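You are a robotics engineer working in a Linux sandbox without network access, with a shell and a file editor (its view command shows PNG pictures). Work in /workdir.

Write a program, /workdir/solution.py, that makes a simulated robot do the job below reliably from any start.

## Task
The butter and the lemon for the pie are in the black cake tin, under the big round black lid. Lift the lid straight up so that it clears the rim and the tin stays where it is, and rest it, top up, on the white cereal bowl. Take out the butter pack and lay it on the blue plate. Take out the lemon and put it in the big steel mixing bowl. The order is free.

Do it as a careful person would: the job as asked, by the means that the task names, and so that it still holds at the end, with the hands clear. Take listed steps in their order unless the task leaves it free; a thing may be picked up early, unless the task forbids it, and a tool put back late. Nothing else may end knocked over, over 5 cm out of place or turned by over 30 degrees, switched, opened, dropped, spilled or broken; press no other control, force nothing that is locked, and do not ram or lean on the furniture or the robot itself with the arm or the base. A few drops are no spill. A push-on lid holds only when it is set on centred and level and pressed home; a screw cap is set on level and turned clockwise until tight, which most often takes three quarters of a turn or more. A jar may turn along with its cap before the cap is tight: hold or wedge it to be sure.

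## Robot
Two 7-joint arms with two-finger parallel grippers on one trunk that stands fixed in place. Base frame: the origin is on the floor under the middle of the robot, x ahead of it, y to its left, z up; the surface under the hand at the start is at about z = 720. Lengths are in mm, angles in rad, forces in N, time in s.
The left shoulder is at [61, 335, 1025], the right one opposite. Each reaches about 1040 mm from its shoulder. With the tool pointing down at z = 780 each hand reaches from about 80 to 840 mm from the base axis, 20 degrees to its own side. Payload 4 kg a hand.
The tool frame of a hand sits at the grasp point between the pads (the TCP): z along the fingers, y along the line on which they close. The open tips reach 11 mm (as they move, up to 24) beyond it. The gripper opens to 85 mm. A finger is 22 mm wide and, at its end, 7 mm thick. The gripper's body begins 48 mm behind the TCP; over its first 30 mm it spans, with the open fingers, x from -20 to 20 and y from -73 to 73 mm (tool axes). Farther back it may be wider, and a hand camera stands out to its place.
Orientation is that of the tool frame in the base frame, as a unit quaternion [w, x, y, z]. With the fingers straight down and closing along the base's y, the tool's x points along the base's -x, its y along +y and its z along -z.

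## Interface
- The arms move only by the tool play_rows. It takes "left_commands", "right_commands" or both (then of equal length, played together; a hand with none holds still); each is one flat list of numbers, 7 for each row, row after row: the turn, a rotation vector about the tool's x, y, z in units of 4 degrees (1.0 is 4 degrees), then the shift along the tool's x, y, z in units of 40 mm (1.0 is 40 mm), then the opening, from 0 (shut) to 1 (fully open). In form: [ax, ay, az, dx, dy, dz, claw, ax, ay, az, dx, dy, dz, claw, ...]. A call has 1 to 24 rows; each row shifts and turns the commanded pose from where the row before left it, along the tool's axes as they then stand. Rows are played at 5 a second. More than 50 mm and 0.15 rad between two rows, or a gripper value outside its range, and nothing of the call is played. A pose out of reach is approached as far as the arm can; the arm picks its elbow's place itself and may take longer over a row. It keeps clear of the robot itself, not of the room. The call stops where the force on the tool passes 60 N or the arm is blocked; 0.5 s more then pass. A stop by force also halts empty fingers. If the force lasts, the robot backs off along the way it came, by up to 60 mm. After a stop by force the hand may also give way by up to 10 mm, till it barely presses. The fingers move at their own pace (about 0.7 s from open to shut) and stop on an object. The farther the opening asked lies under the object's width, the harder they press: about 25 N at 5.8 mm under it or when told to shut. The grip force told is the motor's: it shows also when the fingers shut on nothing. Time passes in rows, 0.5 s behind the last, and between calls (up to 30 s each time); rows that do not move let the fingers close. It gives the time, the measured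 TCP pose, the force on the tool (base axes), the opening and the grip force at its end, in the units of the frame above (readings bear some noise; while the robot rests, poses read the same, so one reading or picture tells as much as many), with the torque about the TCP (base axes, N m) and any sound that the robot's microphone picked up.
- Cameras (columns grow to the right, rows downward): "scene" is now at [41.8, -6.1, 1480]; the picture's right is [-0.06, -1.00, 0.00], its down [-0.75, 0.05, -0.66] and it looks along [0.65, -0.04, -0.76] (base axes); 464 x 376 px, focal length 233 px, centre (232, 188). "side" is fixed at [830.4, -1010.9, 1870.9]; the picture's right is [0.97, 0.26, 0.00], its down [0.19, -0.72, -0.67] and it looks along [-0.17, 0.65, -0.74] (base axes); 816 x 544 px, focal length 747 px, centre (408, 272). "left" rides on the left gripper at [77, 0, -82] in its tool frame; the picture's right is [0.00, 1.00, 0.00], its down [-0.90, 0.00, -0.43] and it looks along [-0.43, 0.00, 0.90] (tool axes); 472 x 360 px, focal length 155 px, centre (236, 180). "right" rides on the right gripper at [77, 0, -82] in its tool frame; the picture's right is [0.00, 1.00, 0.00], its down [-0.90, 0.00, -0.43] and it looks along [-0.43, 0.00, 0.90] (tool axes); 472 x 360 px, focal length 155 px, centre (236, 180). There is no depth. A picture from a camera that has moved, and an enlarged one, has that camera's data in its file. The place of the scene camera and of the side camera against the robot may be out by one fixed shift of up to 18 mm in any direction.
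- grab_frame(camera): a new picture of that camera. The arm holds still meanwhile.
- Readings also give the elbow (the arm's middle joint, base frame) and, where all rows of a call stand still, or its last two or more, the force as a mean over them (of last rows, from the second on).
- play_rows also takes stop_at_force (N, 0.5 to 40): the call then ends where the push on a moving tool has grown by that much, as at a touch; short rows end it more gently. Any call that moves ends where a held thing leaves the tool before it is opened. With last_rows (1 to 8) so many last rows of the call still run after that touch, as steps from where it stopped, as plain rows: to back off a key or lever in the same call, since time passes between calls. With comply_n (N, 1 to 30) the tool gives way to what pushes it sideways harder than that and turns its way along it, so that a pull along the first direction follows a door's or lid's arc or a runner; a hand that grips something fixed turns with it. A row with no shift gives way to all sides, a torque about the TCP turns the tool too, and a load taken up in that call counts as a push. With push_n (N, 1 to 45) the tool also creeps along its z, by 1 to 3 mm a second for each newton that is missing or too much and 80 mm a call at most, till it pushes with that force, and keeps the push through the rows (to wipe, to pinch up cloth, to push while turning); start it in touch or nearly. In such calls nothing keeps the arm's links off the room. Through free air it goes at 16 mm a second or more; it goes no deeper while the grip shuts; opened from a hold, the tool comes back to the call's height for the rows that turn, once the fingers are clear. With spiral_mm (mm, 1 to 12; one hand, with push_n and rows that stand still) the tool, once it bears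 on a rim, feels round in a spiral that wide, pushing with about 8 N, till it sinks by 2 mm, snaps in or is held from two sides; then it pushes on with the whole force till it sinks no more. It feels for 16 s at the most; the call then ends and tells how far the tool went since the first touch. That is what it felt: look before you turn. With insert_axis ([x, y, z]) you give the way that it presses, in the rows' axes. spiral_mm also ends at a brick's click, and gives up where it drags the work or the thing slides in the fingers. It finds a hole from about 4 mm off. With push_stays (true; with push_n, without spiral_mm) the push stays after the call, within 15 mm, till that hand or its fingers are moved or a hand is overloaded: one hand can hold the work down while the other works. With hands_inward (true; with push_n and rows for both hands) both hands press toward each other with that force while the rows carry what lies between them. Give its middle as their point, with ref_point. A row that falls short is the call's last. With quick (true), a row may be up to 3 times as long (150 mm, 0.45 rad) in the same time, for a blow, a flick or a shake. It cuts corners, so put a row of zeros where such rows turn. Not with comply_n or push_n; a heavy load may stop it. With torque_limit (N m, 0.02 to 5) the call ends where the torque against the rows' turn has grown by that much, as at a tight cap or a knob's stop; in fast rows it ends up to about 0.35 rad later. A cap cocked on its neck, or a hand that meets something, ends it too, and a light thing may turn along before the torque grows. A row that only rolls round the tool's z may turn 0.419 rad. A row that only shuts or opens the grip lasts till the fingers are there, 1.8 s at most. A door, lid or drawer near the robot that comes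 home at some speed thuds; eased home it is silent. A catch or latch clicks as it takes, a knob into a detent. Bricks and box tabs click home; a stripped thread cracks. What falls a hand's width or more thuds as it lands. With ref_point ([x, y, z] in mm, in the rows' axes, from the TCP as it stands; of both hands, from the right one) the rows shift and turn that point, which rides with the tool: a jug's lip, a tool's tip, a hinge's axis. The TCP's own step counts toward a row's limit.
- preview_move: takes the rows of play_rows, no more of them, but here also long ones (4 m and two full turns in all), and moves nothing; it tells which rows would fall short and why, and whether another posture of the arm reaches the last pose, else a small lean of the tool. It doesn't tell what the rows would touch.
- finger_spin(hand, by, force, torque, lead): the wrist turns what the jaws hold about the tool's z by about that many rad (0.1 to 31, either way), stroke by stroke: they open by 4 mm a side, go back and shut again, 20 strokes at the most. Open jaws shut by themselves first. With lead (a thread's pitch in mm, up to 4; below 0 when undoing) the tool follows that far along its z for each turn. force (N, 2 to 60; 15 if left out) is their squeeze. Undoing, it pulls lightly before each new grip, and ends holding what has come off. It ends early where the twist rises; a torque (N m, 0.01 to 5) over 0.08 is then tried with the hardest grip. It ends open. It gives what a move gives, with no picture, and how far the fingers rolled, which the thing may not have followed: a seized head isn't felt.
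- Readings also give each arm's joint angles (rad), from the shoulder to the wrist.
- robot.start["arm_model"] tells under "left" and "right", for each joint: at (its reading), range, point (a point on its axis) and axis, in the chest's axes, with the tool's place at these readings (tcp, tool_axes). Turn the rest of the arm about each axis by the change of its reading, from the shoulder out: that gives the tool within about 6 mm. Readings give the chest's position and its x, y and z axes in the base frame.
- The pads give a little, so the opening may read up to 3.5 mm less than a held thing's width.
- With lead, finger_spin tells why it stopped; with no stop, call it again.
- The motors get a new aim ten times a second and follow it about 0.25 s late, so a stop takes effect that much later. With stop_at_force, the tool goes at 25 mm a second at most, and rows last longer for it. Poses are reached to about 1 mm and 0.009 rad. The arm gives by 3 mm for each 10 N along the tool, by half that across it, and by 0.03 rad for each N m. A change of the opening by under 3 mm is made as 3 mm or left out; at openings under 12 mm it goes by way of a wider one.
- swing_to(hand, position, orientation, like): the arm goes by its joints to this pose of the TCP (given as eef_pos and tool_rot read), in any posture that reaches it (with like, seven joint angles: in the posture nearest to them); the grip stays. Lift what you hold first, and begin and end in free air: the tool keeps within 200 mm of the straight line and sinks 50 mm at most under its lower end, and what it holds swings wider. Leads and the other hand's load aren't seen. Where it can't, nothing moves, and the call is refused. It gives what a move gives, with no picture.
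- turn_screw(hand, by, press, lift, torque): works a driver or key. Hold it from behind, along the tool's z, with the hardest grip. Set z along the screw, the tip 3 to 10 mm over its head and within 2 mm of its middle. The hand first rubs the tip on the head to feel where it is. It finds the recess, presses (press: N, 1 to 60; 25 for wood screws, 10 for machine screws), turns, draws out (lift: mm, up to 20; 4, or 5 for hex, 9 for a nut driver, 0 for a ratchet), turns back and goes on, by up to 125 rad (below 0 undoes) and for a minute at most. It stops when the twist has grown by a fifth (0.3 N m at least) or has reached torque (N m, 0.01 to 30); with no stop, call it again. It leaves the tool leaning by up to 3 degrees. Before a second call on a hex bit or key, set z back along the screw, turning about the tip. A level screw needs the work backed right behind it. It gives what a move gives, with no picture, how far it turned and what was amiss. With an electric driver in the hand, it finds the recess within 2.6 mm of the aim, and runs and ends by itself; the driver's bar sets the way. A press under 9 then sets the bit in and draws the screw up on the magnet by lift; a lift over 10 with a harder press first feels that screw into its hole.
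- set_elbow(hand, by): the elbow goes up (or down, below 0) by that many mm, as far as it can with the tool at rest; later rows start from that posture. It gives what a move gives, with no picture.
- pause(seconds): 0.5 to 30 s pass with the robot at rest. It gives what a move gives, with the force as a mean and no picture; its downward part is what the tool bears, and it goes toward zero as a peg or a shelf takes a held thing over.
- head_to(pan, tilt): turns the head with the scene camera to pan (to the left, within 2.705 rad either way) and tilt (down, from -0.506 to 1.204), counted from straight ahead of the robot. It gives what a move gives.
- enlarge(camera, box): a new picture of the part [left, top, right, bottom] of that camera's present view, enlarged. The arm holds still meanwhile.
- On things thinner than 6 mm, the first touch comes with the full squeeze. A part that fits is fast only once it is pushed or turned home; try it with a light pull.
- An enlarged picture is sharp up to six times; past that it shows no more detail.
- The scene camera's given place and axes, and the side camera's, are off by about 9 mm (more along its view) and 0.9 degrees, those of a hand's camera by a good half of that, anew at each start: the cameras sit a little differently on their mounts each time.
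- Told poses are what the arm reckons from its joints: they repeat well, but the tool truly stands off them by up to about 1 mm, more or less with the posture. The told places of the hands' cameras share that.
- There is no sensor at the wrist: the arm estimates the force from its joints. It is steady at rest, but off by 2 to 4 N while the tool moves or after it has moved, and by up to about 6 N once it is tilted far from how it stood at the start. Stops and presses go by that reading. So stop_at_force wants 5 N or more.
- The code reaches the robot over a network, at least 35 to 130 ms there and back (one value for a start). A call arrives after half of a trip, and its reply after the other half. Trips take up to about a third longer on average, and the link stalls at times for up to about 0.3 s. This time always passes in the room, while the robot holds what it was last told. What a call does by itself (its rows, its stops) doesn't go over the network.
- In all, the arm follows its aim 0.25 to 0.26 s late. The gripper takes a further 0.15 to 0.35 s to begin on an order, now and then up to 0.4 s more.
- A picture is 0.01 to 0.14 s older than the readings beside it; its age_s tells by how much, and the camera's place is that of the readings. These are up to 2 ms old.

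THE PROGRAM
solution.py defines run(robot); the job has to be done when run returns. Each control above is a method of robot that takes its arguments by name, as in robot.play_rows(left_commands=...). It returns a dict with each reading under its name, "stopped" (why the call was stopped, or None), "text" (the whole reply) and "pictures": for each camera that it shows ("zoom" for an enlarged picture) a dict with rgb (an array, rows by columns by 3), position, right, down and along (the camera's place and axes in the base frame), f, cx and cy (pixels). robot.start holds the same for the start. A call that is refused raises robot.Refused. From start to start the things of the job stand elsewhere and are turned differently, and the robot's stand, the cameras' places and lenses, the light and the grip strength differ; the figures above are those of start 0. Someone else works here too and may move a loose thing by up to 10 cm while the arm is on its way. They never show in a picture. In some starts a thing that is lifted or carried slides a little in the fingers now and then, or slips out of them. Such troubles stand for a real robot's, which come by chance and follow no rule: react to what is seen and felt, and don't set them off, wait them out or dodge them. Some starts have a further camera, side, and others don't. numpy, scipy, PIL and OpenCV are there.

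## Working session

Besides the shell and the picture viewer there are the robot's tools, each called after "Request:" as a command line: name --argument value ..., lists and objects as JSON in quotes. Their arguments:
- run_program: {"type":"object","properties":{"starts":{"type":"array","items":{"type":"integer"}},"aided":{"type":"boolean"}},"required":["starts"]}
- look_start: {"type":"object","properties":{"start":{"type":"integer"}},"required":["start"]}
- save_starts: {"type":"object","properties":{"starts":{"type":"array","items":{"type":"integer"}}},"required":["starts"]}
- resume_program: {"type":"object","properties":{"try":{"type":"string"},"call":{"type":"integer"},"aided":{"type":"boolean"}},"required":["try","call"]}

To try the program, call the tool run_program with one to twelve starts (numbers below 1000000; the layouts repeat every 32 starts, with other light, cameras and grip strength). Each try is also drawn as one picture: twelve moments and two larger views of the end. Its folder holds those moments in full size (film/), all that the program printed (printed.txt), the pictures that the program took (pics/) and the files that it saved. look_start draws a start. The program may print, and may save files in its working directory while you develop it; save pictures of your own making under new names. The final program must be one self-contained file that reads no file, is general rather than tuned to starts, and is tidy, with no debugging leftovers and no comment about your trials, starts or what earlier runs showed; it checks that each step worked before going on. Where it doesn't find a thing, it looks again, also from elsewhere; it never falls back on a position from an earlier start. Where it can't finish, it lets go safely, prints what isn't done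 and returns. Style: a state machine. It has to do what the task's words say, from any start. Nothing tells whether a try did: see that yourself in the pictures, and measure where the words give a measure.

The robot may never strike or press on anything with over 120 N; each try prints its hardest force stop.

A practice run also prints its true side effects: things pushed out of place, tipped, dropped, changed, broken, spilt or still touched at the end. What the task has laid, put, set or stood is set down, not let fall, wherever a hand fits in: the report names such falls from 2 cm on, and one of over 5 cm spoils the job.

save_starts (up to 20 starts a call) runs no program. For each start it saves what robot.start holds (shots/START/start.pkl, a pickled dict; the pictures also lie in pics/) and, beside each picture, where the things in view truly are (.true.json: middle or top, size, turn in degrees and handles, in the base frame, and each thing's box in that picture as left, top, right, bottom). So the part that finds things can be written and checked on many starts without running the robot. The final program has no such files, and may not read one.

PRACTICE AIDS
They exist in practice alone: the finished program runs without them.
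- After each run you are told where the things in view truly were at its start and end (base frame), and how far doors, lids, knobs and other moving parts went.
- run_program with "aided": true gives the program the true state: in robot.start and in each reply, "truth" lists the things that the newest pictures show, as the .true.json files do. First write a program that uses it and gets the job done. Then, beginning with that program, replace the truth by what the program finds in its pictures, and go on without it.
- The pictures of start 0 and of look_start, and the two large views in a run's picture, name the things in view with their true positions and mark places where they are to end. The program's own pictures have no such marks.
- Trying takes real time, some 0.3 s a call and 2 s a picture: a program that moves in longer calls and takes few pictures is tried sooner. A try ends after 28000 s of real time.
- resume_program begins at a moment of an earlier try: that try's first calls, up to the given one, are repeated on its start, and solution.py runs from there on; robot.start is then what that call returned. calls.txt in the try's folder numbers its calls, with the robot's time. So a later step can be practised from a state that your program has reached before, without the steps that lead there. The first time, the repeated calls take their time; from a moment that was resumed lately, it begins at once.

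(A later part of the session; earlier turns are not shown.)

```bash
cd /workdir && cat src/c_plan.py
```

```text
# ---------------------------------------------------------------- shapes and clearance

# A round thing shows circular edges. An edge has a radius, a height over the thing's foot, and gets
# brighter (1) or darker (-1) outward, or either (0). A sighting counts from the least score on.
Round = namedtuple("Round", "name colour radius height least_score edges")
LID = Round("lid", "black", 121.0, 32.0, 0.4, ((120.3, 28.4, 1), (104.5, 31.7, 1), (100.0, 23.5, -1)))
TIN = Round("cake tin", "black", 105.0, 75.0, 0.5, ((105.0, 74.5, 1),))
CEREAL_BOWL = Round("cereal bowl", "white", 75.0, 68.0, 0.56, ((75.0, 68.0, 0),))
PLATE = Round("plate", "blue", 100.0, 20.0, 0.4, ((99.3, 20.0, 0),))
STEEL_BOWL = Round("steel bowl", "steel", 130.0, 125.0, 0.42, ((129.5, 125.0, 0), (124.0, 120.0, 0)))
TIN_TOP, CEREAL_BOWL_TOP = TABLE + 75.0, TABLE + 68.0
FLOOR = TABLE + 4.0                                     # inside the tin and the steel bowl
PLATE_FLOOR = TABLE + 6.0
TIN_INSIDE = ((95.0, FLOOR), (100.0, TIN_TOP))
STEEL_BOWL_INSIDE = ((56.0, FLOOR), (71.0, TABLE + 19), (82.0, TABLE + 32), (96.0, TABLE + 54),
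                     (109.0, TABLE + 80), (118.0, TABLE + 103), (124.0, TABLE + 125))
CAMERA_IN_TOOL = np.array([77.0, 0.0, -82.0])


def tip_length(gap):
    """How far the finger tips reach beyond the TCP."""
    return np.sqrt(57.0 ** 2 - (gap / 2 - 5.2) ** 2) - 32.1


def hand_points(gap):
    """Points on the outline of the hand, in the tool frame."""
    h, tip = gap / 2, tip_length(gap)
    bars = (  # half width in x, then the two ends as (y, z)
        (11, (h, tip), (h, tip - 38)), (11, (h + 7.5, tip), (h + 7.5, tip - 38)),
        (8, (h + 13.5, tip - 7), (h + 13.5, tip - 40)), (15, (h + 16, tip - 42), (h + 32.5, tip - 47)),
        (15, (h + 32.5, tip - 47), (62 + gap / 9, tip - 100)), (20, (h + 8, tip - 45), (13, -78)),
        (15, (0, -50), (22, -50)), (15, (42, -80), (38, -103)))
    points = [(x, side * y, z) for half, a, b in bars for y, z in np.linspace(a, b, 6)
              for x in (-half, 0, half) for side in (-1, 1)]
    points += [(*(37.5 * unit(angle)), z) for angle in deg(np.arange(0, 360, 22.5)) for z in range(-103, -240, -12)]
    points += itertools.product((-54,), (-18, 0, 18), (-84, -96, -108, -120))
    points += itertools.product((63, 97), (-14, 14), (-84, -115))
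    points += itertools.product((77,), (-48, 0, 48), (-144, -167))
    return np.array(points, float)


def placed(points, pose):
    return pose[:3] + points @ axes(pose).T


def corner_distance(a, b):
    """Signed distance from a convex corner, given the distances from its two faces."""
    return np.hypot(np.maximum(a, 0), np.maximum(b, 0)) + np.minimum(np.maximum(a, b), 0)


def solid(thing, at):
    """A function that gives the distance of points from a round thing standing at a place."""
    return lambda p: corner_distance(np.hypot(*(p[:, :2] - at[:2]).T) - thing.radius, p[:, 2] - at[2] - thing.height)


def hollow(inside, at):
    """A function that gives the distance of points from the wall of a vessel that they reach into."""
    radii, heights = np.array(inside).T
    slope = np.gradient(radii, heights)

    def gap(p):
        r = np.hypot(*(p[:, :2] - at[:2]).T)
        to_wall = (np.interp(p[:, 2], heights, radii) - r) / np.hypot(1, np.interp(p[:, 2], heights, slope))
        return np.minimum(corner_distance(to_wall, p[:, 2] - heights[-1]), p[:, 2] - heights[0])
    return gap


def clearance(points, obstacles):
    return min([points[:, 2].min() - TABLE] + [obstacle(points).min() for obstacle in obstacles])


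def view_pose(hand, target, away, yaw=None):
    """The most upright pose within reach from which the hand's camera sees the target, clear of the fingers."""
    outward = bearing(target - SHOULDER[hand])
    yaw = hand_yaw(hand, PARK[hand][3] if yaw is None else yaw)
    in_tool = CAMERA_IN_TOOL + away * np.array([-0.1, 0.0, 1.0])
    for lean in deg(np.arange(0, 56, 4)):
        pose = pose_with(target, in_tool, yaw, lean * unit(outward))
        pose[2] = max(pose[2], TRAVEL_Z)
        if arm_stretch(hand, pose) < ARM_SPAN[1] - 20:
            break
    return within_reach(hand, pose)


# ---------------------------------------------------------------- planning: the lid

CRADLE_LEAN = deg(40)
# Stances of the two hands: the TCPs' height over the lid's underside, and their distance from its axis.
HOVER = (150.0, 144.0)
READY = (29.5, 144.0)       # beside the lid, in line with the next
UNDER = (-7.5, 113.0)       # tips under its edge, clear of the tin
RAISING = ((18.0, 113.0), (40.0, 97.0))     # up past the rim, then closing in
WEDGED = (-15.5, 100.5)     # the lid sits between fingers and knuckles
SQUEEZED = (-15.5, 97.0)    # as commanded, so that the arms press a little
LOOSE = (-18.0, 105.0)      # just off the lid
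CARRY_Z = TABLE + 170.0     # of the lid's underside


def cradle(at, turn, stance):
    """Both hands' poses about a lid whose underside is centred at a point."""
    poses = {}
    for hand, yaw in (("left", deg(270) + turn), ("right", deg(90) + turn)):
        inward = unit(yaw)
        poses[hand] = np.array([*(at[:2] - stance[1] * inward), at[2] + stance[0], yaw, *(CRADLE_LEAN * inward)])
    return poses


def cradle_options(places, stances, obstacles):
    """Places for the lid (the first given is preferred) and turns of the hands about it, the best first."""
    points = hand_points(FULL_GAP)
    options = []
    for at, turn in itertools.product(places, deg(np.arange(-60, 76, 3))):
        poses = [item for stance in (READY, *stances) for item in cradle(at, turn, stance).items()]
        room = min(clearance(placed(points, pose), obstacles) for _, pose in poses)
        poses += cradle(at_height(at, CARRY_Z), turn, READY).items()
        reach = min(reach_margin(*item) for item in poses)
        if room > 2 and reach > 0:
            merit = min(room, 12) + min(reach, 30) / 8 - 8 * abs(turn) - 0.6 * distance(at, places[0])
            options.append((merit, at, turn))
    if not options:
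        raise Trouble("the two hands cannot both get to the lid's place")
    return [option[1:] for option in sorted(options, key=lambda option: -option[0])]


def cradle_path(starts, goals, step, bulge=0.0):
    """Paths from one cradle to another that keep the hands opposite; they may bulge away from the robot."""
    def state(poses):
        left, right = poses["left"], poses["right"]
        return np.array([*(left[:3] + right[:3]) / 2, left[3] - deg(270), distance(left, right) / 2])

    def poses(s):
        return cradle(s[:3], s[3], (0.0, s[4]))

    first, way = state(starts), state(goals) - state(starts)
    rows = max((np.linalg.norm(way[:3]) + abs(way[4]) + 150 * abs(way[3]) + 1.5 * bulge) / step, abs(way[3]) / 0.1)
    offset = {hand: starts[hand] - poses(first)[hand] for hand in HANDS}
    return {hand: [poses(first + s * way + [bulge * np.sin(np.pi * s), 0, 0, 0, 0])[hand] + (1 - s) * offset[hand]
                   for s in eased(1.5 * rows)] for hand in HANDS}


# ---------------------------------------------------------------- planning: lemon and butter

# Sizes are (length, width, height) for each way of lying; holds are how far the finger tips go past the middle.
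Item = namedtuple("Item", "name colour goal hand sizes corner_radius holds lean")
LEMON = Item("lemon", "yellow", STEEL_BOWL, "right", ((86.0, 58.0, 57.0),), 28.0, (14.0, 9.0, 4.0), 0.0)
BUTTER = Item("butter", "blue", PLATE, "left", ((100.0, 62.0, 40.0), (100.0, 40.0, 62.0)), 2.0,
              (11.0, 5.0, -3.0, -7.0, -10.0), deg(20))
Lying = namedtuple("Lying", "item centre yaw size")
Grasp = namedtuple("Grasp", "pose gap firm lying")
FIRM_HOLD = 5.0


def item_solid(lying):
    """A function that gives the distance of points from the lemon or the butter."""
    turn = Rotation.from_rotvec(lying.yaw * UP).as_matrix()
    radius = lying.item.corner_radius

    def gap(p):
        q = np.abs((p - lying.centre) @ turn) - np.array(lying.size) / 2 + radius
        return np.linalg.norm(np.maximum(q, 0), axis=1) + np.minimum(q.max(axis=1), 0) - radius
    return gap


def plan_grasp(lying, obstacles):
    """The best grasp across the item's width that leaves the hand clear of the obstacles."""
    item, width = lying.item, lying.size[1]
    closed = hand_points(width)
    opened = {gap: hand_points(gap) for gap in {min(width + extra, FULL_GAP) for extra in (9, 14, 22)}}
    skews = (0, -15, 15) if item is LEMON else (0,)
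    options = []
    for flip, skew, lean, shift, hold in itertools.product(
            (0, np.pi), deg(skews), deg((0, 10, 20, -10, -20, 30, -30)), (0, -7, 7), item.holds):
        yaw = hand_yaw(item.hand, lying.yaw + flip + skew)
        point = lying.centre + shift * np.array([*unit(yaw), 0])
        pose = pose_with(point, np.array([0, 0, tip_length(width) - hold]), yaw, lean * unit(yaw))
        if min(reach_margin(item.hand, pose), reach_margin(item.hand, raised(pose, 70))) < 0:
            continue
        closed_room = clearance(placed(closed, pose), obstacles)
        for gap, points in opened.items():
            room = min(closed_room, clearance(placed(points, pose), obstacles))
            merit = (4 * min(room, 2.5) + min(room, 6) + min(gap - width, 16) / 4 + 0.35 * hold
                     - 6 * abs(lean - item.lean) - 8 * abs(skew) - 0.3 * abs(shift)
                     - 0.5 * abs(yaw - MIDDLE_YAW[item.hand]))
            if room > -1:
                options.append((merit, Grasp(pose, gap, hold >= FIRM_HOLD, lying)))
    if not options:
        raise Trouble("the hand cannot get round the " + item.name)
    return max(options, key=lambda option: option[0])[1]


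def held_point(grasp):
    """The middle of the held item in the tool frame."""
    return axes(grasp.pose).T @ (grasp.lying.centre - grasp.pose[:3])


def plan_laying(grasp, at, obstacles):
    """The pose that lays the held item on the surface at a point, the way up that it lay before."""
    hand = grasp.lying.item.hand
    centre = at + UP * grasp.lying.size[2] / 2
    outward = unit(bearing(at - SHOULDER[hand]))
    points = hand_points(grasp.gap)
    options = []
    for turn, tip_over, short in itertools.product(deg(np.arange(-180, 180, 10)), deg((0, 6, 12)), (0, 15, 30)):
        lean = Rotation.from_rotvec(turn * UP).apply([*grasp.pose[4:], 0])[:2] + tip_over * outward
        yaw = hand_yaw(hand, grasp.pose[3] + turn)
        pose = pose_with(centre - short * np.array([*outward, 0]), held_point(grasp), yaw, lean)
        if min(reach_margin(hand, pose), reach_margin(hand, raised(pose, 50))) < 0:
            continue
        room = clearance(placed(points, pose)[points[:, 2] < -20], obstacles)
        if room > 2:
            merit = (min(room, 20) + 10 * lean @ outward + 2 * unit(yaw) @ outward - 100 * tip_over - 0.5 * short)
            options.append((merit, pose))
    if not options:
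        raise Trouble("the place for the %s is out of reach" % grasp.lying.item.name)
    return max(options, key=lambda option: option[0])[1]


def plan_bowl(grasp, bowl):
    """The pose that brings the held lemon lowest into the steel bowl, with the hand clear of the wall."""
    hand, size = grasp.lying.item.hand, grasp.lying.size
    wall = hollow(STEEL_BOWL_INSIDE, bowl)
    outward = bearing(bowl - SHOULDER[hand])
    outline = hand_points(size[1] + 8)
    peel = held_point(grasp) + Rotation.from_rotvec(grasp.lying.yaw * UP).apply(
        np.insert(unit(deg(np.arange(0, 360, 15))).T, 1, 0, axis=1) * size / 2) @ axes(grasp.pose)
    options = []
    for lean, offset in itertools.product(deg(np.arange(10, 58, 2.0)), np.arange(-92, 45, 4)):
        centre = np.array([*(bowl[:2] + offset * unit(outward)), 0.0])
        pose = pose_with(centre, held_point(grasp), hand_yaw(hand, outward), lean * unit(outward))
        body, fruit = placed(outline, pose), placed(peel, pose)
        low, high = FLOOR + 20, TABLE + 170
        while high - low > 1:
            z = (low + high) / 2
            clear = wall(body + z * UP).min() > 2 and wall(fruit + z * UP).min() > 0
            low, high = (low, z) if clear else (z, high)
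        if reach_margin(hand, raised(pose, high)) >= 0:
            room = wall(body + high * UP).min()
            options.append((-high + 0.4 * min(room, 20) - 0.04 * abs(offset) - 3 * lean, raised(pose, high)))
    if not options:
        raise Trouble("the steel bowl is out of reach")
    return max(options, key=lambda option: option[0])[1]
```

```bash
cd /workdir && cat src/f_job.py src/z_dev.py
```

```text
# ---------------------------------------------------------------- the job

STEPS = {LID: "the lid is not on the cereal bowl", LEMON: "the lemon is not in the steel bowl",
         BUTTER: "the butter is not on the plate"}
MOST_TRIES = 5
MOST_TROUBLES = 15
NEARBY = 130.0              # how far from its last place a thing is sought first


class Job:
    """The state machine: each state is a method that returns the next one, or None at the end."""

    def __init__(self, robot):
        self.arms = Arms(robot)
        self.eyes = Eyes(robot, self.arms)
        self.place = {}         # of each round thing's foot
        self.lying = {}         # how the lemon and the butter lie
        self.done = set()
        self.tries = Counter()
        self.calibrated = False
        self.item = None        # the one in work
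        self.grasp = None       # while it is held
        self.lid_source = None  # while the lid is held: its place and the hands' turn when it was taken

    def where(self, thing):
        if thing not in self.place:
            raise Trouble("the %s was not found" % thing.name)
        return self.place[thing]

    def others(self, at):
        """The round things that do not stand at a place, with their own places."""
        return [(thing, place) for thing, place in self.place.items() if distance(place, at) > 0.8 * thing.radius]

    def obstacles(self, at):
        return [solid(*other) for other in self.others(at)]

    def sight(self, view, thing):
        """Look for a round thing near its last place."""
        at = self.where(thing)
        return find_round(view, thing, at, NEARBY, [other for other in self.others(at) if other[0] is not LID])

    def sight_from_head(self, thing):
        return self.sight(self.eyes.from_head(self.where(thing), thing.radius + NEARBY), thing)

    # ------------------------------------------------------------ looking and choosing

    def survey(self):
        """Find the round things and see which steps hold."""
        self.arms.park()
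        self.place = {}
        for view in self.eyes.over_table():
            for thing, z in ((LID, TIN_TOP), (LID, TABLE), (PLATE, TABLE), (STEEL_BOWL, TABLE), (CEREAL_BOWL, TABLE), (TIN, TABLE)):
                if thing not in self.place:
                    sighting = find_round(view, thing, at_height(Eyes.TABLE_MIDDLE, z), 500.0, self.place.items())
                    if sighting:
                        self.place[thing] = sighting.at
            if {LID, PLATE, STEEL_BOWL} < set(self.place):
                break
        if LID not in self.place or TIN not in self.place or CEREAL_BOWL in self.place:
            self.done.discard(LID)
        for item in (LEMON, BUTTER):
            self.done.discard(item)
            if self.tries[item] and item.goal in self.place:
                at = self.place[item.goal]
                if shows_in_goal(self.eyes.from_head(at, 1.5 * item.goal.radius), item, at):
                    self.done.add(item)
        return self.choose

    def choose(self):
        """Begin the open step that was tried least."""
        if not self.calibrated:
            steps = ["cameras"]
        else:
            steps = [step for step in STEPS if step not in self.done and (step is LID or TIN in self.place)]
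        step = min(steps, key=self.tries.__getitem__, default=None)
        if step is None or self.tries[step] == MOST_TRIES:
            return None
        self.tries[step] += 1
        if step == "cameras":
            return self.calibrate
        if step is LID:
            return self.take_lid
        self.item = step
        return self.seek_item

    def sight_from_pose(self, hand, pose, thing):
        self.arms.move({hand: pose})
        sighting = self.sight(self.eyes.from_hands(hand)[0], thing)
        if not sighting:
            raise Trouble("the %s hand does not see the %s" % (hand, thing.name))
        self.place[thing] = sighting.at
        return sighting

    def calibrate(self):
        """Look at the lid and the cereal bowl from several sides, to learn how the cameras sit on their mounts."""
        sightings = []
        for hand, side in (("left", 1), ("right", -1)):
            for turn, beyond, away in ((50, 110, 230), (0, 0, 320), (-50, 110, 230)):
                at = self.where(LID)
                target = at + [*(beyond * unit(bearing(at - SHOULDER[hand]))), LID.height]
                pose = view_pose(hand, target, away, MIDDLE_YAW[hand] + side * deg(turn))
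                sightings.append(self.sight_from_pose(hand, pose, LID))
            sightings.append(self.sight_from_pose(hand, cradle(self.place[LID], 0.0, HOVER)[hand], LID))
            if hand == "right" and CEREAL_BOWL in self.place:
                pose = view_pose(hand, at_height(self.place[CEREAL_BOWL], CEREAL_BOWL_TOP), 240, deg(90))
                sightings.append(self.sight_from_pose(hand, pose, CEREAL_BOWL))
            self.arms.park([hand])
        sightings += filter(None, [self.sight_from_head(thing) for thing in (LID, CEREAL_BOWL) if thing in self.place])
        places, misfit = adjust_mounts(sightings)
        if misfit > 3.0:
            for mount in self.eyes.mounts.values():
                mount[:] = 0
            raise Trouble("the pictures disagree by %.0f mm" % misfit)
        self.place.update(places)
        for sighting in filter(None, [self.sight_from_head(thing) for thing in self.place if thing not in places]):
            self.place[sighting.thing] = sighting.at
        self.calibrated = True
        return self.choose

    # ------------------------------------------------------------ the lid

    def see_lid(self, at, reach):
        """Where each of the two hand cameras sees the lid's underside; None unless both do."""
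        sightings = [find_round(view, LID, at, reach) for view in self.eyes.from_hands(*HANDS)]
        if not all(sightings):
            return None
        return np.array([s.view.on_level(s.view.project(s.at + LID.height * UP)[None], s.at[2] + s.lift + LID.height)[0]
                         for s in sightings]) - LID.height * UP

    def carry(self, at, turn, stance, step, **options):
        """Move both hands together, as a cradle. True if they got there."""
        return self.arms.follow(cradle_path(self.arms.aim, cradle(at, turn, stance), step), **options)

    def holds_lid(self):
        at = (self.arms.pose("left") + self.arms.pose("right"))[:3] / 2 - WEDGED[0] * UP
        seen = self.see_lid(at, 30.0)
        return seen is not None and np.linalg.norm(seen - at, axis=1).max() < 15

    def take_lid(self):
        """Slide the fingers of both hands under the lid's edge, and lift it straight up."""
        at = self.where(LID)
        if at[2] < TABLE + 40:
            raise Trouble("the lid lies too low to get under it")
        turn = cradle_options([at], [UNDER], self.obstacles(at))[0][1]
        self.arms.move(cradle(at, turn, HOVER))
        for stance in (READY, UNDER):
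            seen = self.see_lid(at, NEARBY)
            if seen is None or distance(seen.mean(axis=0), at) > 20:
                raise Trouble("the lid is not where it was")
            at = seen.mean(axis=0)
            self.arms.feel(cradle(at, turn, stance), step=10.0 if stance is UNDER else 20.0)
        self.lid_source = at, turn
        if CEREAL_BOWL in self.place:
            self.place.setdefault(TIN, at_height(at, TABLE))
        else:
            self.place[CEREAL_BOWL] = at_height(at, TABLE)
        del self.place[LID]
        lifted = (all(self.carry(at, turn, stance, 6.0) for stance in RAISING)
                  and self.carry(at_height(at, CARRY_Z), turn, SQUEEZED, 15.0))
        if not (lifted and self.holds_lid()):
            raise Trouble("the lid did not come up in the hands")
        return self.lay_lid

    def carry_over(self, options):
        """Carry the lid over the first of the places that the arms can get to. Gives that place and turn."""
        for (at, turn), bulge in itertools.product(options[:8], (0.0, 60.0, 120.0)):
            paths = cradle_path(self.arms.aim, cradle(at_height(at, CARRY_Z), turn, SQUEEZED), 30.0, bulge)
            if self.arms.feasible({hand: path + [cradle(at, turn, READY)[hand]] for hand, path in paths.items()}):
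                if not self.arms.follow(paths):
                    raise Trouble("the hands were stopped while they carried the lid")
                return at, turn
        raise Trouble("the hands find no way to carry the lid")

    def cereal_bowl_moved(self):
        sighting = self.sight_from_head(CEREAL_BOWL)
        moved = sighting and distance(sighting.at, self.place[CEREAL_BOWL]) > 10
        if moved:
            self.place[CEREAL_BOWL] = sighting.at
        return moved

    def lay_lid(self):
        """Lower the lid onto the cereal bowl, and let go only if it stays there when the hands ease off."""
        self.cereal_bowl_moved()
        for _ in range(3):
            bowl = self.place[CEREAL_BOWL]
            aside = np.array([*unit(bearing(bowl - self.where(TIN))), 0.0])
            places = [at_height(bowl, CEREAL_BOWL_TOP) + off_centre * aside for off_centre in (0, 4, 8, 12, 16)]
            at, turn = self.carry_over(cradle_options(places, [WEDGED, LOOSE], self.obstacles(bowl)))
            if self.cereal_bowl_moved():
                continue
            if self.carry(at + 12 * UP, turn, SQUEEZED, 20.0, stop_at_force=15):
                self.carry(at - 2 * UP, turn, SQUEEZED, 4.0, stop_at_force=12)
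            if self.arms.near(cradle(at, turn, WEDGED), 8.0):
                self.carry(at, turn, LOOSE, 4.0)
                seen = self.see_lid(at, 30.0)
                if seen is not None and np.abs(seen[:, 2] - at[2]).max() < 4.5:
                    self.lid_source = None
                    self.place[LID] = at
                    self.carry(at, turn, READY, 14.0)
                    return self.leave_lid
                self.carry(at, turn, SQUEEZED, 4.0)
            self.carry(at_height(at, CARRY_Z), turn, SQUEEZED, 15.0)
            self.carry_over([self.lid_source])
            if not self.cereal_bowl_moved():
                break
        raise Trouble("the lid does not come to rest on the cereal bowl")

    def leave_lid(self):
        at = self.place[LID]
        seen = self.see_lid(at, 60.0)
        del self.place[CEREAL_BOWL]
        self.arms.park()
        if seen is None or np.linalg.norm(seen.mean(axis=0) - at) > 25 or np.abs(seen[:, 2] - at[2]).max() > 6:
            raise Trouble("the lid did not stay on the cereal bowl")
        self.done.add(LID)
        return self.choose

    def return_lid(self):
        """Put the lid back where it was taken from."""
        at, turn = self.carry_over([self.lid_source])
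        for stance in (*RAISING[::-1], UNDER, READY):
            if not self.carry(at, turn, stance, 8.0, stop_at_force=20):
                self.carry(at, turn, READY, 8.0)
                break

    # ------------------------------------------------------------ the lemon and the butter

    def in_tin(self, point):
        return TIN in self.place and distance(point, self.place[TIN]) < TIN.radius

    def see_items(self, view, items, near):
        """Note how the items lie near a point, in the tin or outside it. True if the item in work is among them."""
        if self.in_tin(near):
            sighting = self.sight(view, TIN)
            if not sighting:
                return False
            self.place[TIN] = sighting.at
            floor, allowed = FLOOR, disc_mask(view, at_height(sighting.at, TIN_TOP), TIN.radius)
        else:
            on_lid = LID in self.place and distance(near, self.place[LID]) < LID.radius
            floor = self.place[LID][2] + LID.edges[2][1] if on_lid else TABLE
            allowed = disc_mask(view, at_height(near, floor), NEARBY + 50) & self.off_goal(view)
        for item in items:
            self.lying[item] = find_item(view, item, floor, allowed)
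        return self.lying[self.item] is not None

    def off_goal(self, view):
        goal = self.item.goal
        return ~disc_mask(view, self.where(goal) + goal.height * UP, goal.radius + 5)

    def look_at_items(self, near):
        hand = self.item.hand
        self.arms.move({hand: view_pose(hand, at_height(near, TABLE + 30), 250, MIDDLE_YAW[hand] + deg(45))})
        return self.see_items(self.eyes.from_hands(hand)[0], (LEMON, BUTTER), near)

    def seek_item(self):
        """Look for the item in the tin, else all over the table."""
        if self.look_at_items(self.where(TIN)):
            return self.take_item
        self.arms.park()
        for view in self.eyes.over_table():
            allowed = disc_mask(view, Eyes.TABLE_MIDDLE, 560.0) & self.off_goal(view)
            for floor in (TABLE, CEREAL_BOWL_TOP + LID.edges[2][1]):
                lying = find_item(view, self.item, floor, allowed)
                if lying and self.look_at_items(lying.centre):
                    return self.take_item
                self.arms.park()
        raise Trouble("the %s was not found" % self.item.name)

    def plan_grasp(self):
        lying = self.lying[self.item]
        obstacles = [item_solid(other) for other in self.lying.values() if other and other is not lying]
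        for thing, at in self.place.items():
            if thing is TIN and self.in_tin(lying.centre):
                obstacles.append(hollow(TIN_INSIDE, at))
            elif thing is LID and distance(at, lying.centre) < LID.radius:
                obstacles.append(solid(LID, at - 8 * UP))
            else:
                obstacles.append(solid(thing, at))
        return plan_grasp(lying, obstacles)

    def holds_item(self):
        hand = self.item.hand
        return self.arms.squeeze(hand) > 2.5 and self.arms.gap(hand) > self.grasp.lying.size[1] - 20

    def check_hold(self):
        if not self.holds_item():
            raise Trouble("the %s is not in the hand" % self.item.name)

    def close_on(self, lying):
        """Shut the fingers: fully on the lemon, and on the soft butter just so far that they bear on it."""
        hand = self.item.hand
        for gap in [0.0] if self.item is LEMON else lying.size[1] - np.array([3.0, 4.5, 6.0, 7.5]):
            if gap and self.arms.gap(hand) < gap + 5:
                self.arms.set_gap(hand, gap + 8)
            self.arms.set_gap(hand, gap)
            self.arms.pause(1.0)
            if self.arms.squeeze(hand) > 3.5:
                break

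    def take_item(self):
        """Hover over the item, look again, and take it by its width."""
        hand = self.item.hand
        for _ in range(4):
            grasp = self.plan_grasp()
            self.arms.opening[hand] = grasp.gap
            self.arms.move({hand: within_reach(hand, at_height(grasp.pose, max(grasp.pose[2] + 100, TIN_TOP + 50)))})
            if not self.see_items(self.eyes.from_hands(hand)[0], [self.item], grasp.lying.centre):
                raise Trouble("the %s is not where it was" % self.item.name)
            if distance(grasp.lying.centre, self.lying[self.item].centre) > 8:
                self.arms.rise([hand])
                if not self.look_at_items(self.lying[self.item].centre):
                    raise Trouble("the %s is not where it was" % self.item.name)
                continue
            grasp = self.plan_grasp()
            self.arms.opening[hand] = grasp.gap
            self.arms.move({hand: within_reach(hand, at_height(grasp.pose, self.arms.pose(hand)[2]))})
            self.arms.feel({hand: grasp.pose})
            self.grasp = grasp
            self.close_on(grasp.lying)
            self.check_hold()
            centre = grasp.lying.centre
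            cramped = not grasp.firm and self.in_tin(centre) and distance(centre, self.place[TIN]) > 12
            return self.shift_item if cramped and sum(map(bool, self.lying.values())) == 1 else self.put_item
        raise Trouble("the %s does not lie still" % self.item.name)

    def set_down(self, pose):
        """Lower the held item till it touches, and let go. False if it was stopped well above its place."""
        hand = self.item.hand
        if self.arms.pose(hand)[2] < pose[2] + 30 or self.arms.attempt({hand: raised(pose, 20)}, 20.0, stop_at_force=8):
            self.arms.attempt({hand: raised(pose, -3)}, 3.0, stop_at_force=6)
        if not self.arms.near({hand: raised(pose, 8)}, 16.0):
            return False
        self.arms.set_gap(hand, self.arms.gap(hand) + (12 if self.item is LEMON else 22))
        self.grasp = None
        return True

    def shift_item(self):
        """Near the tin's wall only a shallow grip is possible: move the item to the middle, to take it anew."""
        hand, pose, lying = self.item.hand, self.grasp.pose, self.grasp.lying
        shifted = np.array([*(pose[:2] + (self.place[TIN] - lying.centre)[:2]), *pose[2:]])
        self.arms.move({hand: raised(pose, 6)}, step=10.0)
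        self.arms.feel({hand: raised(shifted, 6)}, step=15.0)
        if not self.set_down(shifted):
            raise Trouble("the %s cannot be set down in the tin" % self.item.name)
        self.arms.move({hand: raised(shifted, 100)}, step=25.0)
        if not self.see_items(self.eyes.from_hands(hand)[0], [self.item], self.place[TIN]):
            raise Trouble("the %s is not where it was put" % self.item.name)
        if distance(self.lying[self.item].centre, lying.centre) < 5:
            raise Trouble("the %s did not come along" % self.item.name)
        return self.take_item

    def see_goal(self):
        """Look again at the plate or the steel bowl. Gives how far it is from where it was thought; None if unseen."""
        goal = self.item.goal
        sighting = self.sight(self.eyes.from_hands(self.item.hand)[0], goal) or self.sight_from_head(goal)
        if not sighting:
            return None
        off = distance(sighting.at, self.place[goal])
        if sighting.view.camera != "scene" or off > 12:
            self.place[goal] = sighting.at
            return off
        return 0.0

    def put_item(self):
        """Carry the item over its goal, looking at that on the way down, and set it down there."""
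        item, hand = self.item, self.item.hand
        for _ in range(5):
            self.arms.rise([hand])
            self.check_hold()
            self.see_goal()
            at = self.place[item.goal]
            if item is LEMON:
                pose = plan_bowl(self.grasp, at)
            else:
                pose = plan_laying(self.grasp, at_height(at, PLATE_FLOOR), self.obstacles(at))
            self.arms.move({hand: within_reach(hand, at_height(pose, TRAVEL_Z))})
            offs = [self.see_goal()]
            if (offs[0] or 0) < 5:
                self.arms.attempt({hand: raised(pose, 50)}, 25.0, stop_at_force=8)
                offs.append(self.see_goal())
            offs = [off for off in offs if off is not None]
            self.check_hold()
            if offs and max(offs) < (5 if item is LEMON else 15) and self.set_down(pose):
                return self.leave_item
        raise Trouble("the %s cannot be set down in its place" % item.name)

    def leave_item(self):
        item, hand = self.item, self.item.hand
        self.arms.rise([hand])
        arrived = shows_in_goal(self.eyes.from_hands(hand)[0], item, self.place[item.goal])
        self.arms.park([hand])
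        if not arrived:
            raise Trouble("the %s does not show in its place" % item.name)
        self.done.add(item)
        return self.survey if len(self.done) == len(STEPS) else self.choose

    # ------------------------------------------------------------ after a trouble

    def let_go(self):
        """Put back what the hands still hold."""
        self.arms.pause(0.5)
        if self.lid_source and self.holds_lid():
            self.return_lid()
        self.lid_source = None
        if self.grasp and self.holds_item():
            hand, pose = self.item.hand, self.grasp.pose
            if distance(self.arms.pose(hand), pose) > 8:
                self.arms.rise([hand])
                self.arms.move({hand: within_reach(hand, at_height(pose, TRAVEL_Z))})
            if not self.set_down(pose):
                self.arms.set_gap(hand, self.grasp.gap)
        self.grasp = None
        return self.survey


def run(robot):
    job = Job(robot)
    state, troubles = job.survey, 0
    while state:
        try:
            state = state()
        except (Trouble, robot.Refused) as trouble:
            print("%s: %s" % (state.__name__, trouble))
            troubles += 1
            state = job.let_go if troubles <= MOST_TROUBLES else None
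    undone = [text for step, text in STEPS.items() if step not in job.done]
    print("Not done: %s." % "; ".join(undone) if undone else "Done.")


# development logging only
import pickle as _pk
_log = open("dev.txt", "w")
def _say(*a):
    print(*a, file=_log); _log.flush()
def _r(v): return np.round(v, 1).tolist()
_fr = find_round
def find_round(view, thing, *a, **k):
    s = _fr(view, thing, *a, **k)
    _say("   find", view.camera, thing.name, s and (_r(s.at), round(float(s.lift), 1), round(float(s.score), 2)))
    return s
_fi = find_item
def find_item(view, item, *a):
    s = _fi(view, item, *a)
    _say("   item", view.camera, item.name, s and (_r(s.centre), round(float(np.degrees(s.yaw))), s.size))
    return s
_am = adjust_mounts
def adjust_mounts(s):
    p, m = _am(s)
    _say("   misfit %.2f" % m, {t.name: _r(v) for t, v in p.items()})
    _pk.dump({x.view.camera: x.view.mount for x in s}, open("mounts.pkl", "wb"))
    return p, m
_sg = shows_in_goal
def shows_in_goal(view, item, at):
    s = _sg(view, item, at); _say("   shows", view.camera, item.name, s); return s
_fo = Arms.follow
def _follow(self, paths, **o):
    ok = _fo(self, paths, **o)
    if not ok or o or len(list(paths.values())[0]) == 2:
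        _say("   follow", ok, o, [(h, _r(self.pose(h)[:3]), _r(self.pose(h)[:3] - p[-1][:3]), _r(self.now[h + "_ft_force"]), self.gap(h), self.squeeze(h)) for h, p in paths.items()], self.now["stopped"])
    return ok
Arms.follow = _follow
def _wrap(cls, n):
    f = getattr(cls, n)
    def g(self, *a):
        arms = getattr(self, "arms", self)
        _say(n, "t=%.0f" % arms.now["time_s"])
        r = f(self, *a)
        if r is not None and not callable(r): _say("   ->", n, r if not isinstance(r, np.ndarray) else _r(r))
        return r
    g.__name__ = n
    setattr(cls, n, g)
for _n in "survey calibrate take_lid lay_lid leave_lid return_lid carry_over see_lid seek_item take_item shift_item put_item leave_item let_go".split(): _wrap(Job, _n)
for _n in ("swing", "feasible"): _wrap(Arms, _n)
```

```bash
cd /workdir && cat src/d_view.py src/d_round.py src/e_eyes.py
```

```text
# ---------------------------------------------------------------- pictures

class View:
    """A picture and its camera. The mount is the camera's error: a shift and a turn, in its own axes."""

    def __init__(self, camera, picture, mount):
        self.camera, self.mount = camera, mount
        self.rgb = np.asarray(picture["rgb"], np.float32)
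        self.white = np.percentile(self.rgb.mean(axis=-1), 93)
        self.told_origin = np.array(picture["position"], float)
        self.told_axes = np.column_stack([picture[name] for name in ("right", "down", "along")]).astype(float)
        self.focal, self.centre = picture["f"], np.array([picture["cx"], picture["cy"]]) - 0.5

    def frame(self):
        return (self.told_origin + self.told_axes @ self.mount[:3],
                self.told_axes @ Rotation.from_rotvec(self.mount[3:]).as_matrix())

    def project(self, points):
        origin, turn = self.frame()
        seen = (points - origin) @ turn
        return self.centre + self.focal * seen[..., :2] / np.maximum(seen[..., 2:], 1.0)

    def on_level(self, pixels, z):
        """Where the rays through the pixels meet the level z."""
        origin, turn = self.frame()
        rays = np.column_stack([(pixels - self.centre) / self.focal, np.ones(len(pixels))]) @ turn.T
        return origin + rays * ((z - origin[2]) / np.minimum(rays[:, 2], -0.05))[:, None]

    def mm_per_pixel(self, points):
        origin, turn = self.frame()
        return np.maximum((points - origin) @ turn[:, 2], 40.0) / self.focal

    def sample(self, points, blur=0.5):
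        """The colours at a grid of points, and which of the points lie in the picture."""
        pixels = self.project(points).astype(np.float32)
        inside = ((pixels > 1) & (pixels < np.array(self.rgb.shape[1::-1]) - 2)).all(axis=-1)
        rgb = cv2.GaussianBlur(self.rgb, (0, 0), blur)
        return cv2.remap(rgb, pixels[..., 0], pixels[..., 1], cv2.INTER_LINEAR, borderMode=cv2.BORDER_REPLICATE), inside

    def likeness(self, colour, rgb):
        """How well each pixel suits a colour, from 0 to 1."""
        red, green, blue = np.moveaxis(rgb, -1, 0)
        if colour == "blue":
            return np.clip(((blue - red) / (blue + red + 30) - 0.1) / 0.14, 0, 1)
        if colour == "yellow":
            level = np.minimum(red, 1.25 * green)
            return np.clip(((level - blue) / (level + blue + 16) - 0.35) / 0.2, 0, 1)
        level = rgb.mean(axis=-1) / self.white
        shade = {"black": (0.8 - level) / 0.3, "white": (level - 0.35) / 0.25, "steel": 1.0}[colour]
        saturation = np.ptp(rgb, axis=-1) / (rgb.max(axis=-1) + 25)
        return np.clip(shade, 0, 1) * np.clip((0.45 - saturation) / 0.2, 0, 1)


# ---------------------------------------------------------------- finding round things

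GRID = 2.5
SPOKES = deg(np.arange(0, 360, 3))
OUTWARD = np.column_stack([*unit(SPOKES), 0 * SPOKES])
# A sighting's lift is how much higher than assumed the thing seems to stand, going by its size.
Sighting = namedtuple("Sighting", "view thing at lift pixels score")


def ring_map(view, thing, edge, middle, reach):
    """Places about the middle, and for each how round the picture is there and how well its colour suits."""
    radius, height, _ = edge
    border, half = int(radius / GRID) + 4, int(reach / GRID)
    steps = GRID * np.arange(-half - border, half + border + 1)
    grid = middle + np.stack(np.broadcast_arrays(steps[:, None], steps[None, :], height), axis=-1)
    rgb, inside = view.sample(grid, max(0.5, 0.5 * GRID / view.mm_per_pixel(middle)))
    along_x, along_y = np.gradient(cv2.GaussianBlur(np.log(rgb + 25), (0, 0), 0.7), axis=(0, 1))
    slope = along_x + 1j * along_y
    grain = inside * (slope ** 2).sum(axis=-1) / ((np.abs(slope) ** 2).sum(axis=-1) + 0.0005)
    steps = GRID * np.arange(-border, border + 1)
    offset = steps[:, None] + 1j * steps[None, :]
    ring, disc = np.exp(-0.5 * ((np.abs(offset) - radius) / GRID) ** 2), 1.0 * (np.abs(offset) < 0.9 * radius)

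    def average(image, weights):
        def summed(values, factors):
            return signal.fftconvolve(values, factors / np.abs(weights).sum(), mode="valid").real
        return summed(image, weights) / np.maximum(summed(inside, np.abs(weights)), 0.7)

    return (grid[border:-border, border:-border] - height * UP,
            average(grain, ring * np.exp(-2j * np.angle(offset))),
            average(inside * view.likeness(thing.colour, rgb), disc))


def trace(view, at, edge, window):
    """The pixels of an edge, sought within a window about its expected place."""
    radius, height, shade = edge
    steps = np.linspace(-window, window, 41)
    points = at + height * UP + (radius + steps[:, None]) * OUTWARD[:, None]
    rgb, inside = view.sample(points)
    rgb = ndimage.gaussian_filter(rgb, (0.7, 1, 0), mode=("wrap", "nearest", "nearest"))
    around, across = np.gradient(rgb, radius * SPOKES, steps, axis=(0, 1))
    strength = shade * across.mean(axis=-1) if shade else np.sqrt((across ** 2).mean(axis=-1))
    peak = np.argmax(strength * np.exp(-0.5 * (steps / window) ** 2), axis=1)
    found = np.arange(len(SPOKES)), peak
    clear = (inside[found] & (np.abs(steps[peak]) < window) & (strength[found] * view.mm_per_pixel(points[found]) > 0.8)
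             & (strength[found] ** 2 > 4 * (around[found] ** 2).mean(axis=-1)))
    return view.project(points[found][clear])


def edge_errors(view, thing, at, pixels):
    """How many pixels each traced point lies off its edge, if the thing stands at that place."""
    errors = []
    for (radius, height, _), traced in zip(thing.edges, pixels):
        points = view.on_level(traced, at[2] + height)
        errors.append((np.hypot(*(points - at)[:, :2].T) - radius) / view.mm_per_pixel(points))
    return np.concatenate(errors)


def roundness(view, at, edge):
    """How well the picture's lines run along an edge: 1 all the way round, 0 by chance."""
    ring = at + edge[1] * UP + edge[0] * OUTWARD
    probes = np.stack([OUTWARD, -OUTWARD, np.cross(UP, OUTWARD), np.cross(OUTWARD, UP)])
    rgb, inside = view.sample(ring + 0.5 * view.mm_per_pixel(ring)[:, None] * probes, 0.7)
    across, around = ((rgb[0::2] - rgb[1::2]) ** 2).mean(axis=-1)
    return (inside[0] * (across - around) / (across + around + 1)).mean() / max(inside[0].mean(), 0.7)


def fit_round(view, thing, guess, colour):
    """Fit a thing to its edges, starting from a guessed place."""
    top = thing.height * UP
    at, pixel = guess, view.mm_per_pixel(guess + top)
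    for window in pixel + thing.radius * np.array([0.075, 0.05, 0.025, 0.017]):
        pixels = [trace(view, at, edge, window) for edge in thing.edges]
        at = least_squares(lambda a: np.append(edge_errors(view, thing, a, pixels), (a - guess) / 20), at,
                           loss="cauchy", f_scale=0.12 * window / pixel).x
    score = np.mean([roundness(view, at, edge) for edge in thing.edges]) * min(0.2 + 1.3 * colour, 1)
    on_level = view.on_level(view.project(at + top)[None], guess[2] + thing.height)[0] - top
    return Sighting(view, thing, on_level, at[2] - guess[2], pixels, score)


def find_round(view, thing, middle, reach, others=()):
    """The best sighting of a thing within reach of the middle and on its level, clear of the others; or None."""
    maps = [ring_map(view, thing, edge, middle, reach) for edge in thing.edges]
    places, _, colour = maps[0]
    scores = np.mean([ring_scores for _, ring_scores, _ in maps], axis=0) * (0.2 + colour)
    for other, at in others:
        scores[np.linalg.norm((places - at)[..., :2], axis=-1) < 0.7 * (thing.radius + other.radius)] = -1
    sightings = []
    for _ in range(4):
        best = np.unravel_index(np.argmax(scores), scores.shape)
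        if scores[best] > 0.05:
            sightings.append(fit_round(view, thing, places[best], colour[best]))
        scores[np.linalg.norm(places - places[best], axis=-1) < 10] = -1
    plausible = [s for s in sightings
                 if s.score > thing.least_score and abs(s.lift) < 10 + 0.06 * np.linalg.norm(s.at - view.told_origin)]
    return max(plausible, key=lambda sighting: sighting.score, default=None)


def adjust_mounts(sightings):
    """Adjust the cameras' mounts till the sightings agree. Gives the things' places and the worst misfit in mm."""
    mounts = {s.view.camera: s.view.mount for s in sightings}
    places = {s.thing: s.at.copy() for s in sightings}
    spread = np.concatenate([np.repeat((12.0, 0.011) if camera == "scene" else (4.0, 0.007), 3) for camera in mounts])

    def errors(values):
        for mount, value in zip(mounts.values(), (values[:len(spread)] * spread).reshape(-1, 6)):
            mount[:] = value
        for at, value in zip(places.values(), values[len(spread):].reshape(-1, 2)):
            at[:2] = value
        found = [edge_errors(s.view, s.thing, places[s.thing], s.pixels) for s in sightings]
        # Only the lid's edges are sharp enough to go by their size.
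        return [e if s.thing is LID else e - e.mean() for s, e in zip(sightings, found)]

    values = least_squares(lambda v: np.append(0.15 * np.arcsinh(np.concatenate(errors(v))), v[:len(spread)]),
                           np.concatenate([0 * spread] + [at[:2] for at in places.values()])).x
    return places, max(np.median(np.abs(e)) * s.view.mm_per_pixel(s.at) for s, e in zip(sightings, errors(values)))


class Eyes:
    """Takes pictures, with the cameras' mounts as far as they are known."""

    TABLE_MIDDLE = np.array([620.0, 30.0, TABLE])
    HEAD_POSES = ((0.0, 0.95), (-0.4, 0.85), (0.35, 0.85))
    LOOKOUTS = (("right", 450, -250), ("left", 500, 100), ("right", 780, -180), ("left", 700, 180))

    def __init__(self, robot, arms):
        self.robot, self.arms = robot, arms
        self.mounts = {camera: np.zeros(6) for camera in ("scene", *HANDS)}
        self.head_pose = self.whole = None

    def grab(self, camera):
        return View(camera, self.robot.grab_frame(camera=camera)["pictures"][camera], self.mounts[camera])

    def from_hands(self, *hands):
        self.arms.pause(0.5)
        return [self.grab(hand) for hand in hands]

    def from_head(self, middle=TABLE_MIDDLE, reach=520.0, head_pose=HEAD_POSES[0]):
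        """An enlarged picture of what lies within reach of the middle."""
        if head_pose != self.head_pose:
            self.robot.head_to(pan=head_pose[0], tilt=head_pose[1])
            self.arms.pause(0.5)
            self.head_pose, self.whole = head_pose, self.grab("scene")
        size, target = np.array(self.whole.rgb.shape[1::-1]), middle + 50 * UP
        half = size / 2 * min(2 * reach / self.whole.mm_per_pixel(target) / size[1], 1)
        centre = np.clip(self.whole.project(target), half, size - half)
        box = np.round([*(centre - half), *(centre + half)]).astype(int).tolist()
        return View("scene", self.robot.enlarge(camera="scene", box=box)["pictures"]["zoom"], self.mounts["scene"])

    def over_table(self):
        """Pictures of the table from more and more places. The hands are empty and parked."""
        yield self.from_head()
        for head_pose in self.HEAD_POSES[1:]:
            yield self.from_head(reach=800.0, head_pose=head_pose)
        for hand, x, y in self.LOOKOUTS:
            self.arms.move({hand: view_pose(hand, np.array([x, y, TABLE]), 400)})
            view, = self.from_hands(hand)
            self.arms.park([hand])
            yield view
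```

```bash
cd /workdir && cat src/d_item.py data.py src_all.py
```

```text
# ---------------------------------------------------------------- finding the lemon and the butter

COMPASS = unit(deg(np.arange(0, 360, 10)))


def skin(item, size):
    """Points on the item's surface, about its middle."""
    if item is BUTTER:
        return np.array(list(itertools.product((-0.49, 0.49), repeat=3))) * size
    around, along = (a.ravel() for a in np.meshgrid(deg(np.arange(0, 360, 15)), deg(np.arange(-90, 91, 10))))
    return np.column_stack([0.47 * np.sin(along), *(0.5 * np.cos(along) * unit(around))]) * size


def fit_item(view, item, size, hull, floor):
    """Fit the item, lying on a level, to a blob's outline. Gives the misfit in mm and how it lies."""
    z, points = floor + size[2] / 2, skin(item, size)
    extent = (hull @ COMPASS).max(axis=0) + 0.5
    flat = view.on_level(hull, z)[:, :2]

    def errors(v):
        outline = view.project(np.array([v[0], v[1], z]) + Rotation.from_rotvec(v[2] * UP).apply(points))
        return (outline @ COMPASS).max(axis=0) - extent

    guesses = [np.array([*(flat.min(axis=0) + flat.max(axis=0)) / 2, yaw]) for yaw in deg(np.arange(0, 180, 15))]
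    guess = min(guesses, key=lambda v: np.abs(errors(v)).sum())
    x, y, yaw = least_squares(errors, guess, loss="soft_l1", f_scale=0.7, x_scale=[1, 1, 0.03]).x
    centre = np.array([x, y, z])
    return np.abs(errors([x, y, yaw])).mean() * view.mm_per_pixel(centre), Lying(item, centre, yaw, size)


def find_item(view, item, floor, allowed):
    """How the item lies on a level, if a blob of its colour among the allowed pixels has its shape; or None."""
    mask = allowed & (view.likeness(item.colour, cv2.GaussianBlur(view.rgb, (0, 0), 0.8)) > 0.5)
    mask = ndimage.binary_opening(mask, np.ones((2, 2)))
    # The butter's print cuts its colour into patches, which are joined here.
    join = 15.0 * view.focal / (view.told_origin[2] - floor) if item is BUTTER else 1.0
    blobs, count = ndimage.label(ndimage.distance_transform_edt(~mask) <= join)
    fits = []
    for blob in range(1, count + 1):
        pixels = np.argwhere(mask & (blobs == blob))[:, ::-1].astype(np.float32)
        if len(pixels) > 30:
            hull = cv2.convexHull(pixels)[:, 0]
            if 2000 < cv2.contourArea(view.on_level(hull, floor + 25)[:, :2].astype(np.float32)) < 20000:
                fits += [fit_item(view, item, size, hull, floor) for size in item.sizes]
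    misfit, lying = min(fits, key=lambda fit: fit[0], default=(np.inf, None))
    return lying if misfit < 6.0 else None


def disc_mask(view, centre, radius):
    """The pixels that look through a level disc."""
    rows, columns = np.indices(view.rgb.shape[:2])
    points = view.on_level(np.column_stack([columns.ravel(), rows.ravel()]), centre[2])
    return (np.hypot(*(points - centre)[:, :2].T) < radius).reshape(rows.shape)


def shows_in_goal(view, item, at):
    """Whether the lemon's yellow shows in the steel bowl, or the butter's print on the plate, standing at that place."""
    steps = np.arange(-120.0, 121.0, 2.0)
    offsets = np.stack(np.broadcast_arrays(steps[:, None], steps[None, :], item.goal.height), axis=-1)
    rgb, inside = view.sample(at + offsets)
    inside &= np.linalg.norm(offsets[..., :2], axis=-1) < item.goal.radius - 12
    if item is LEMON:
        marks = view.likeness("yellow", rgb) > 0.5
    else:
        marks = rgb[..., 0] > max(1.6 * np.median(rgb[..., 0][inside]), 0.3 * view.white) if inside.any() else inside
    return 4.0 * (marks & inside).sum() > 600.0

import json,glob,os,numpy as np
from PIL import Image
def load(run):
    log=json.load(open(run+'/log.json'))
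    files=[f for f in sorted(glob.glob(run+'/pics/*.png')) if not os.path.basename(f).startswith('000_')]
    if len(files)==len(log)+1: log.append(dict(log[-1],camera="zoom"))
    out=[]
    for f,l in zip(files,log):
        assert l['camera'] in f,(f,l['camera'])
        out.append(dict(l,file=f,truth={t['name']:t for t in (l['truth'] or [])}))
    return out
def picture(f):
    j=json.load(open(f[:-4]+'.json'))
    j['rgb']=np.array(Image.open(f).convert('RGB')); return j
RUNS=[r for r in sorted(glob.glob('runs/02[23]_*'))+['runs/012_start0'] if r!='runs/022_start13']
import glob
exec(''.join(open('src/'+f).read() for f in ('a_head.py','b_motion.py','c_plan.py','d_view.py','d_round.py','d_item.py') if glob.glob('src/'+f)))
from data import *
TN={LID:'pail lid',TIN:'cake tin',CEREAL_BOWL:'cereal bowl',PLATE:'side plate',STEEL_BOWL:'steel mixing bowl'}
def true_at(d,x,thing):
    name=TN[thing]; i=d.index(x)
    t=[y['truth'][name] for y in d[i::-1]+d[i:] if name in y['truth']][0]
    return np.array([*t['centre'][:2],t['foot_top_z'][0]],float)
def cam(x): return 'scene' if x['camera']=='zoom' else x['camera']
```

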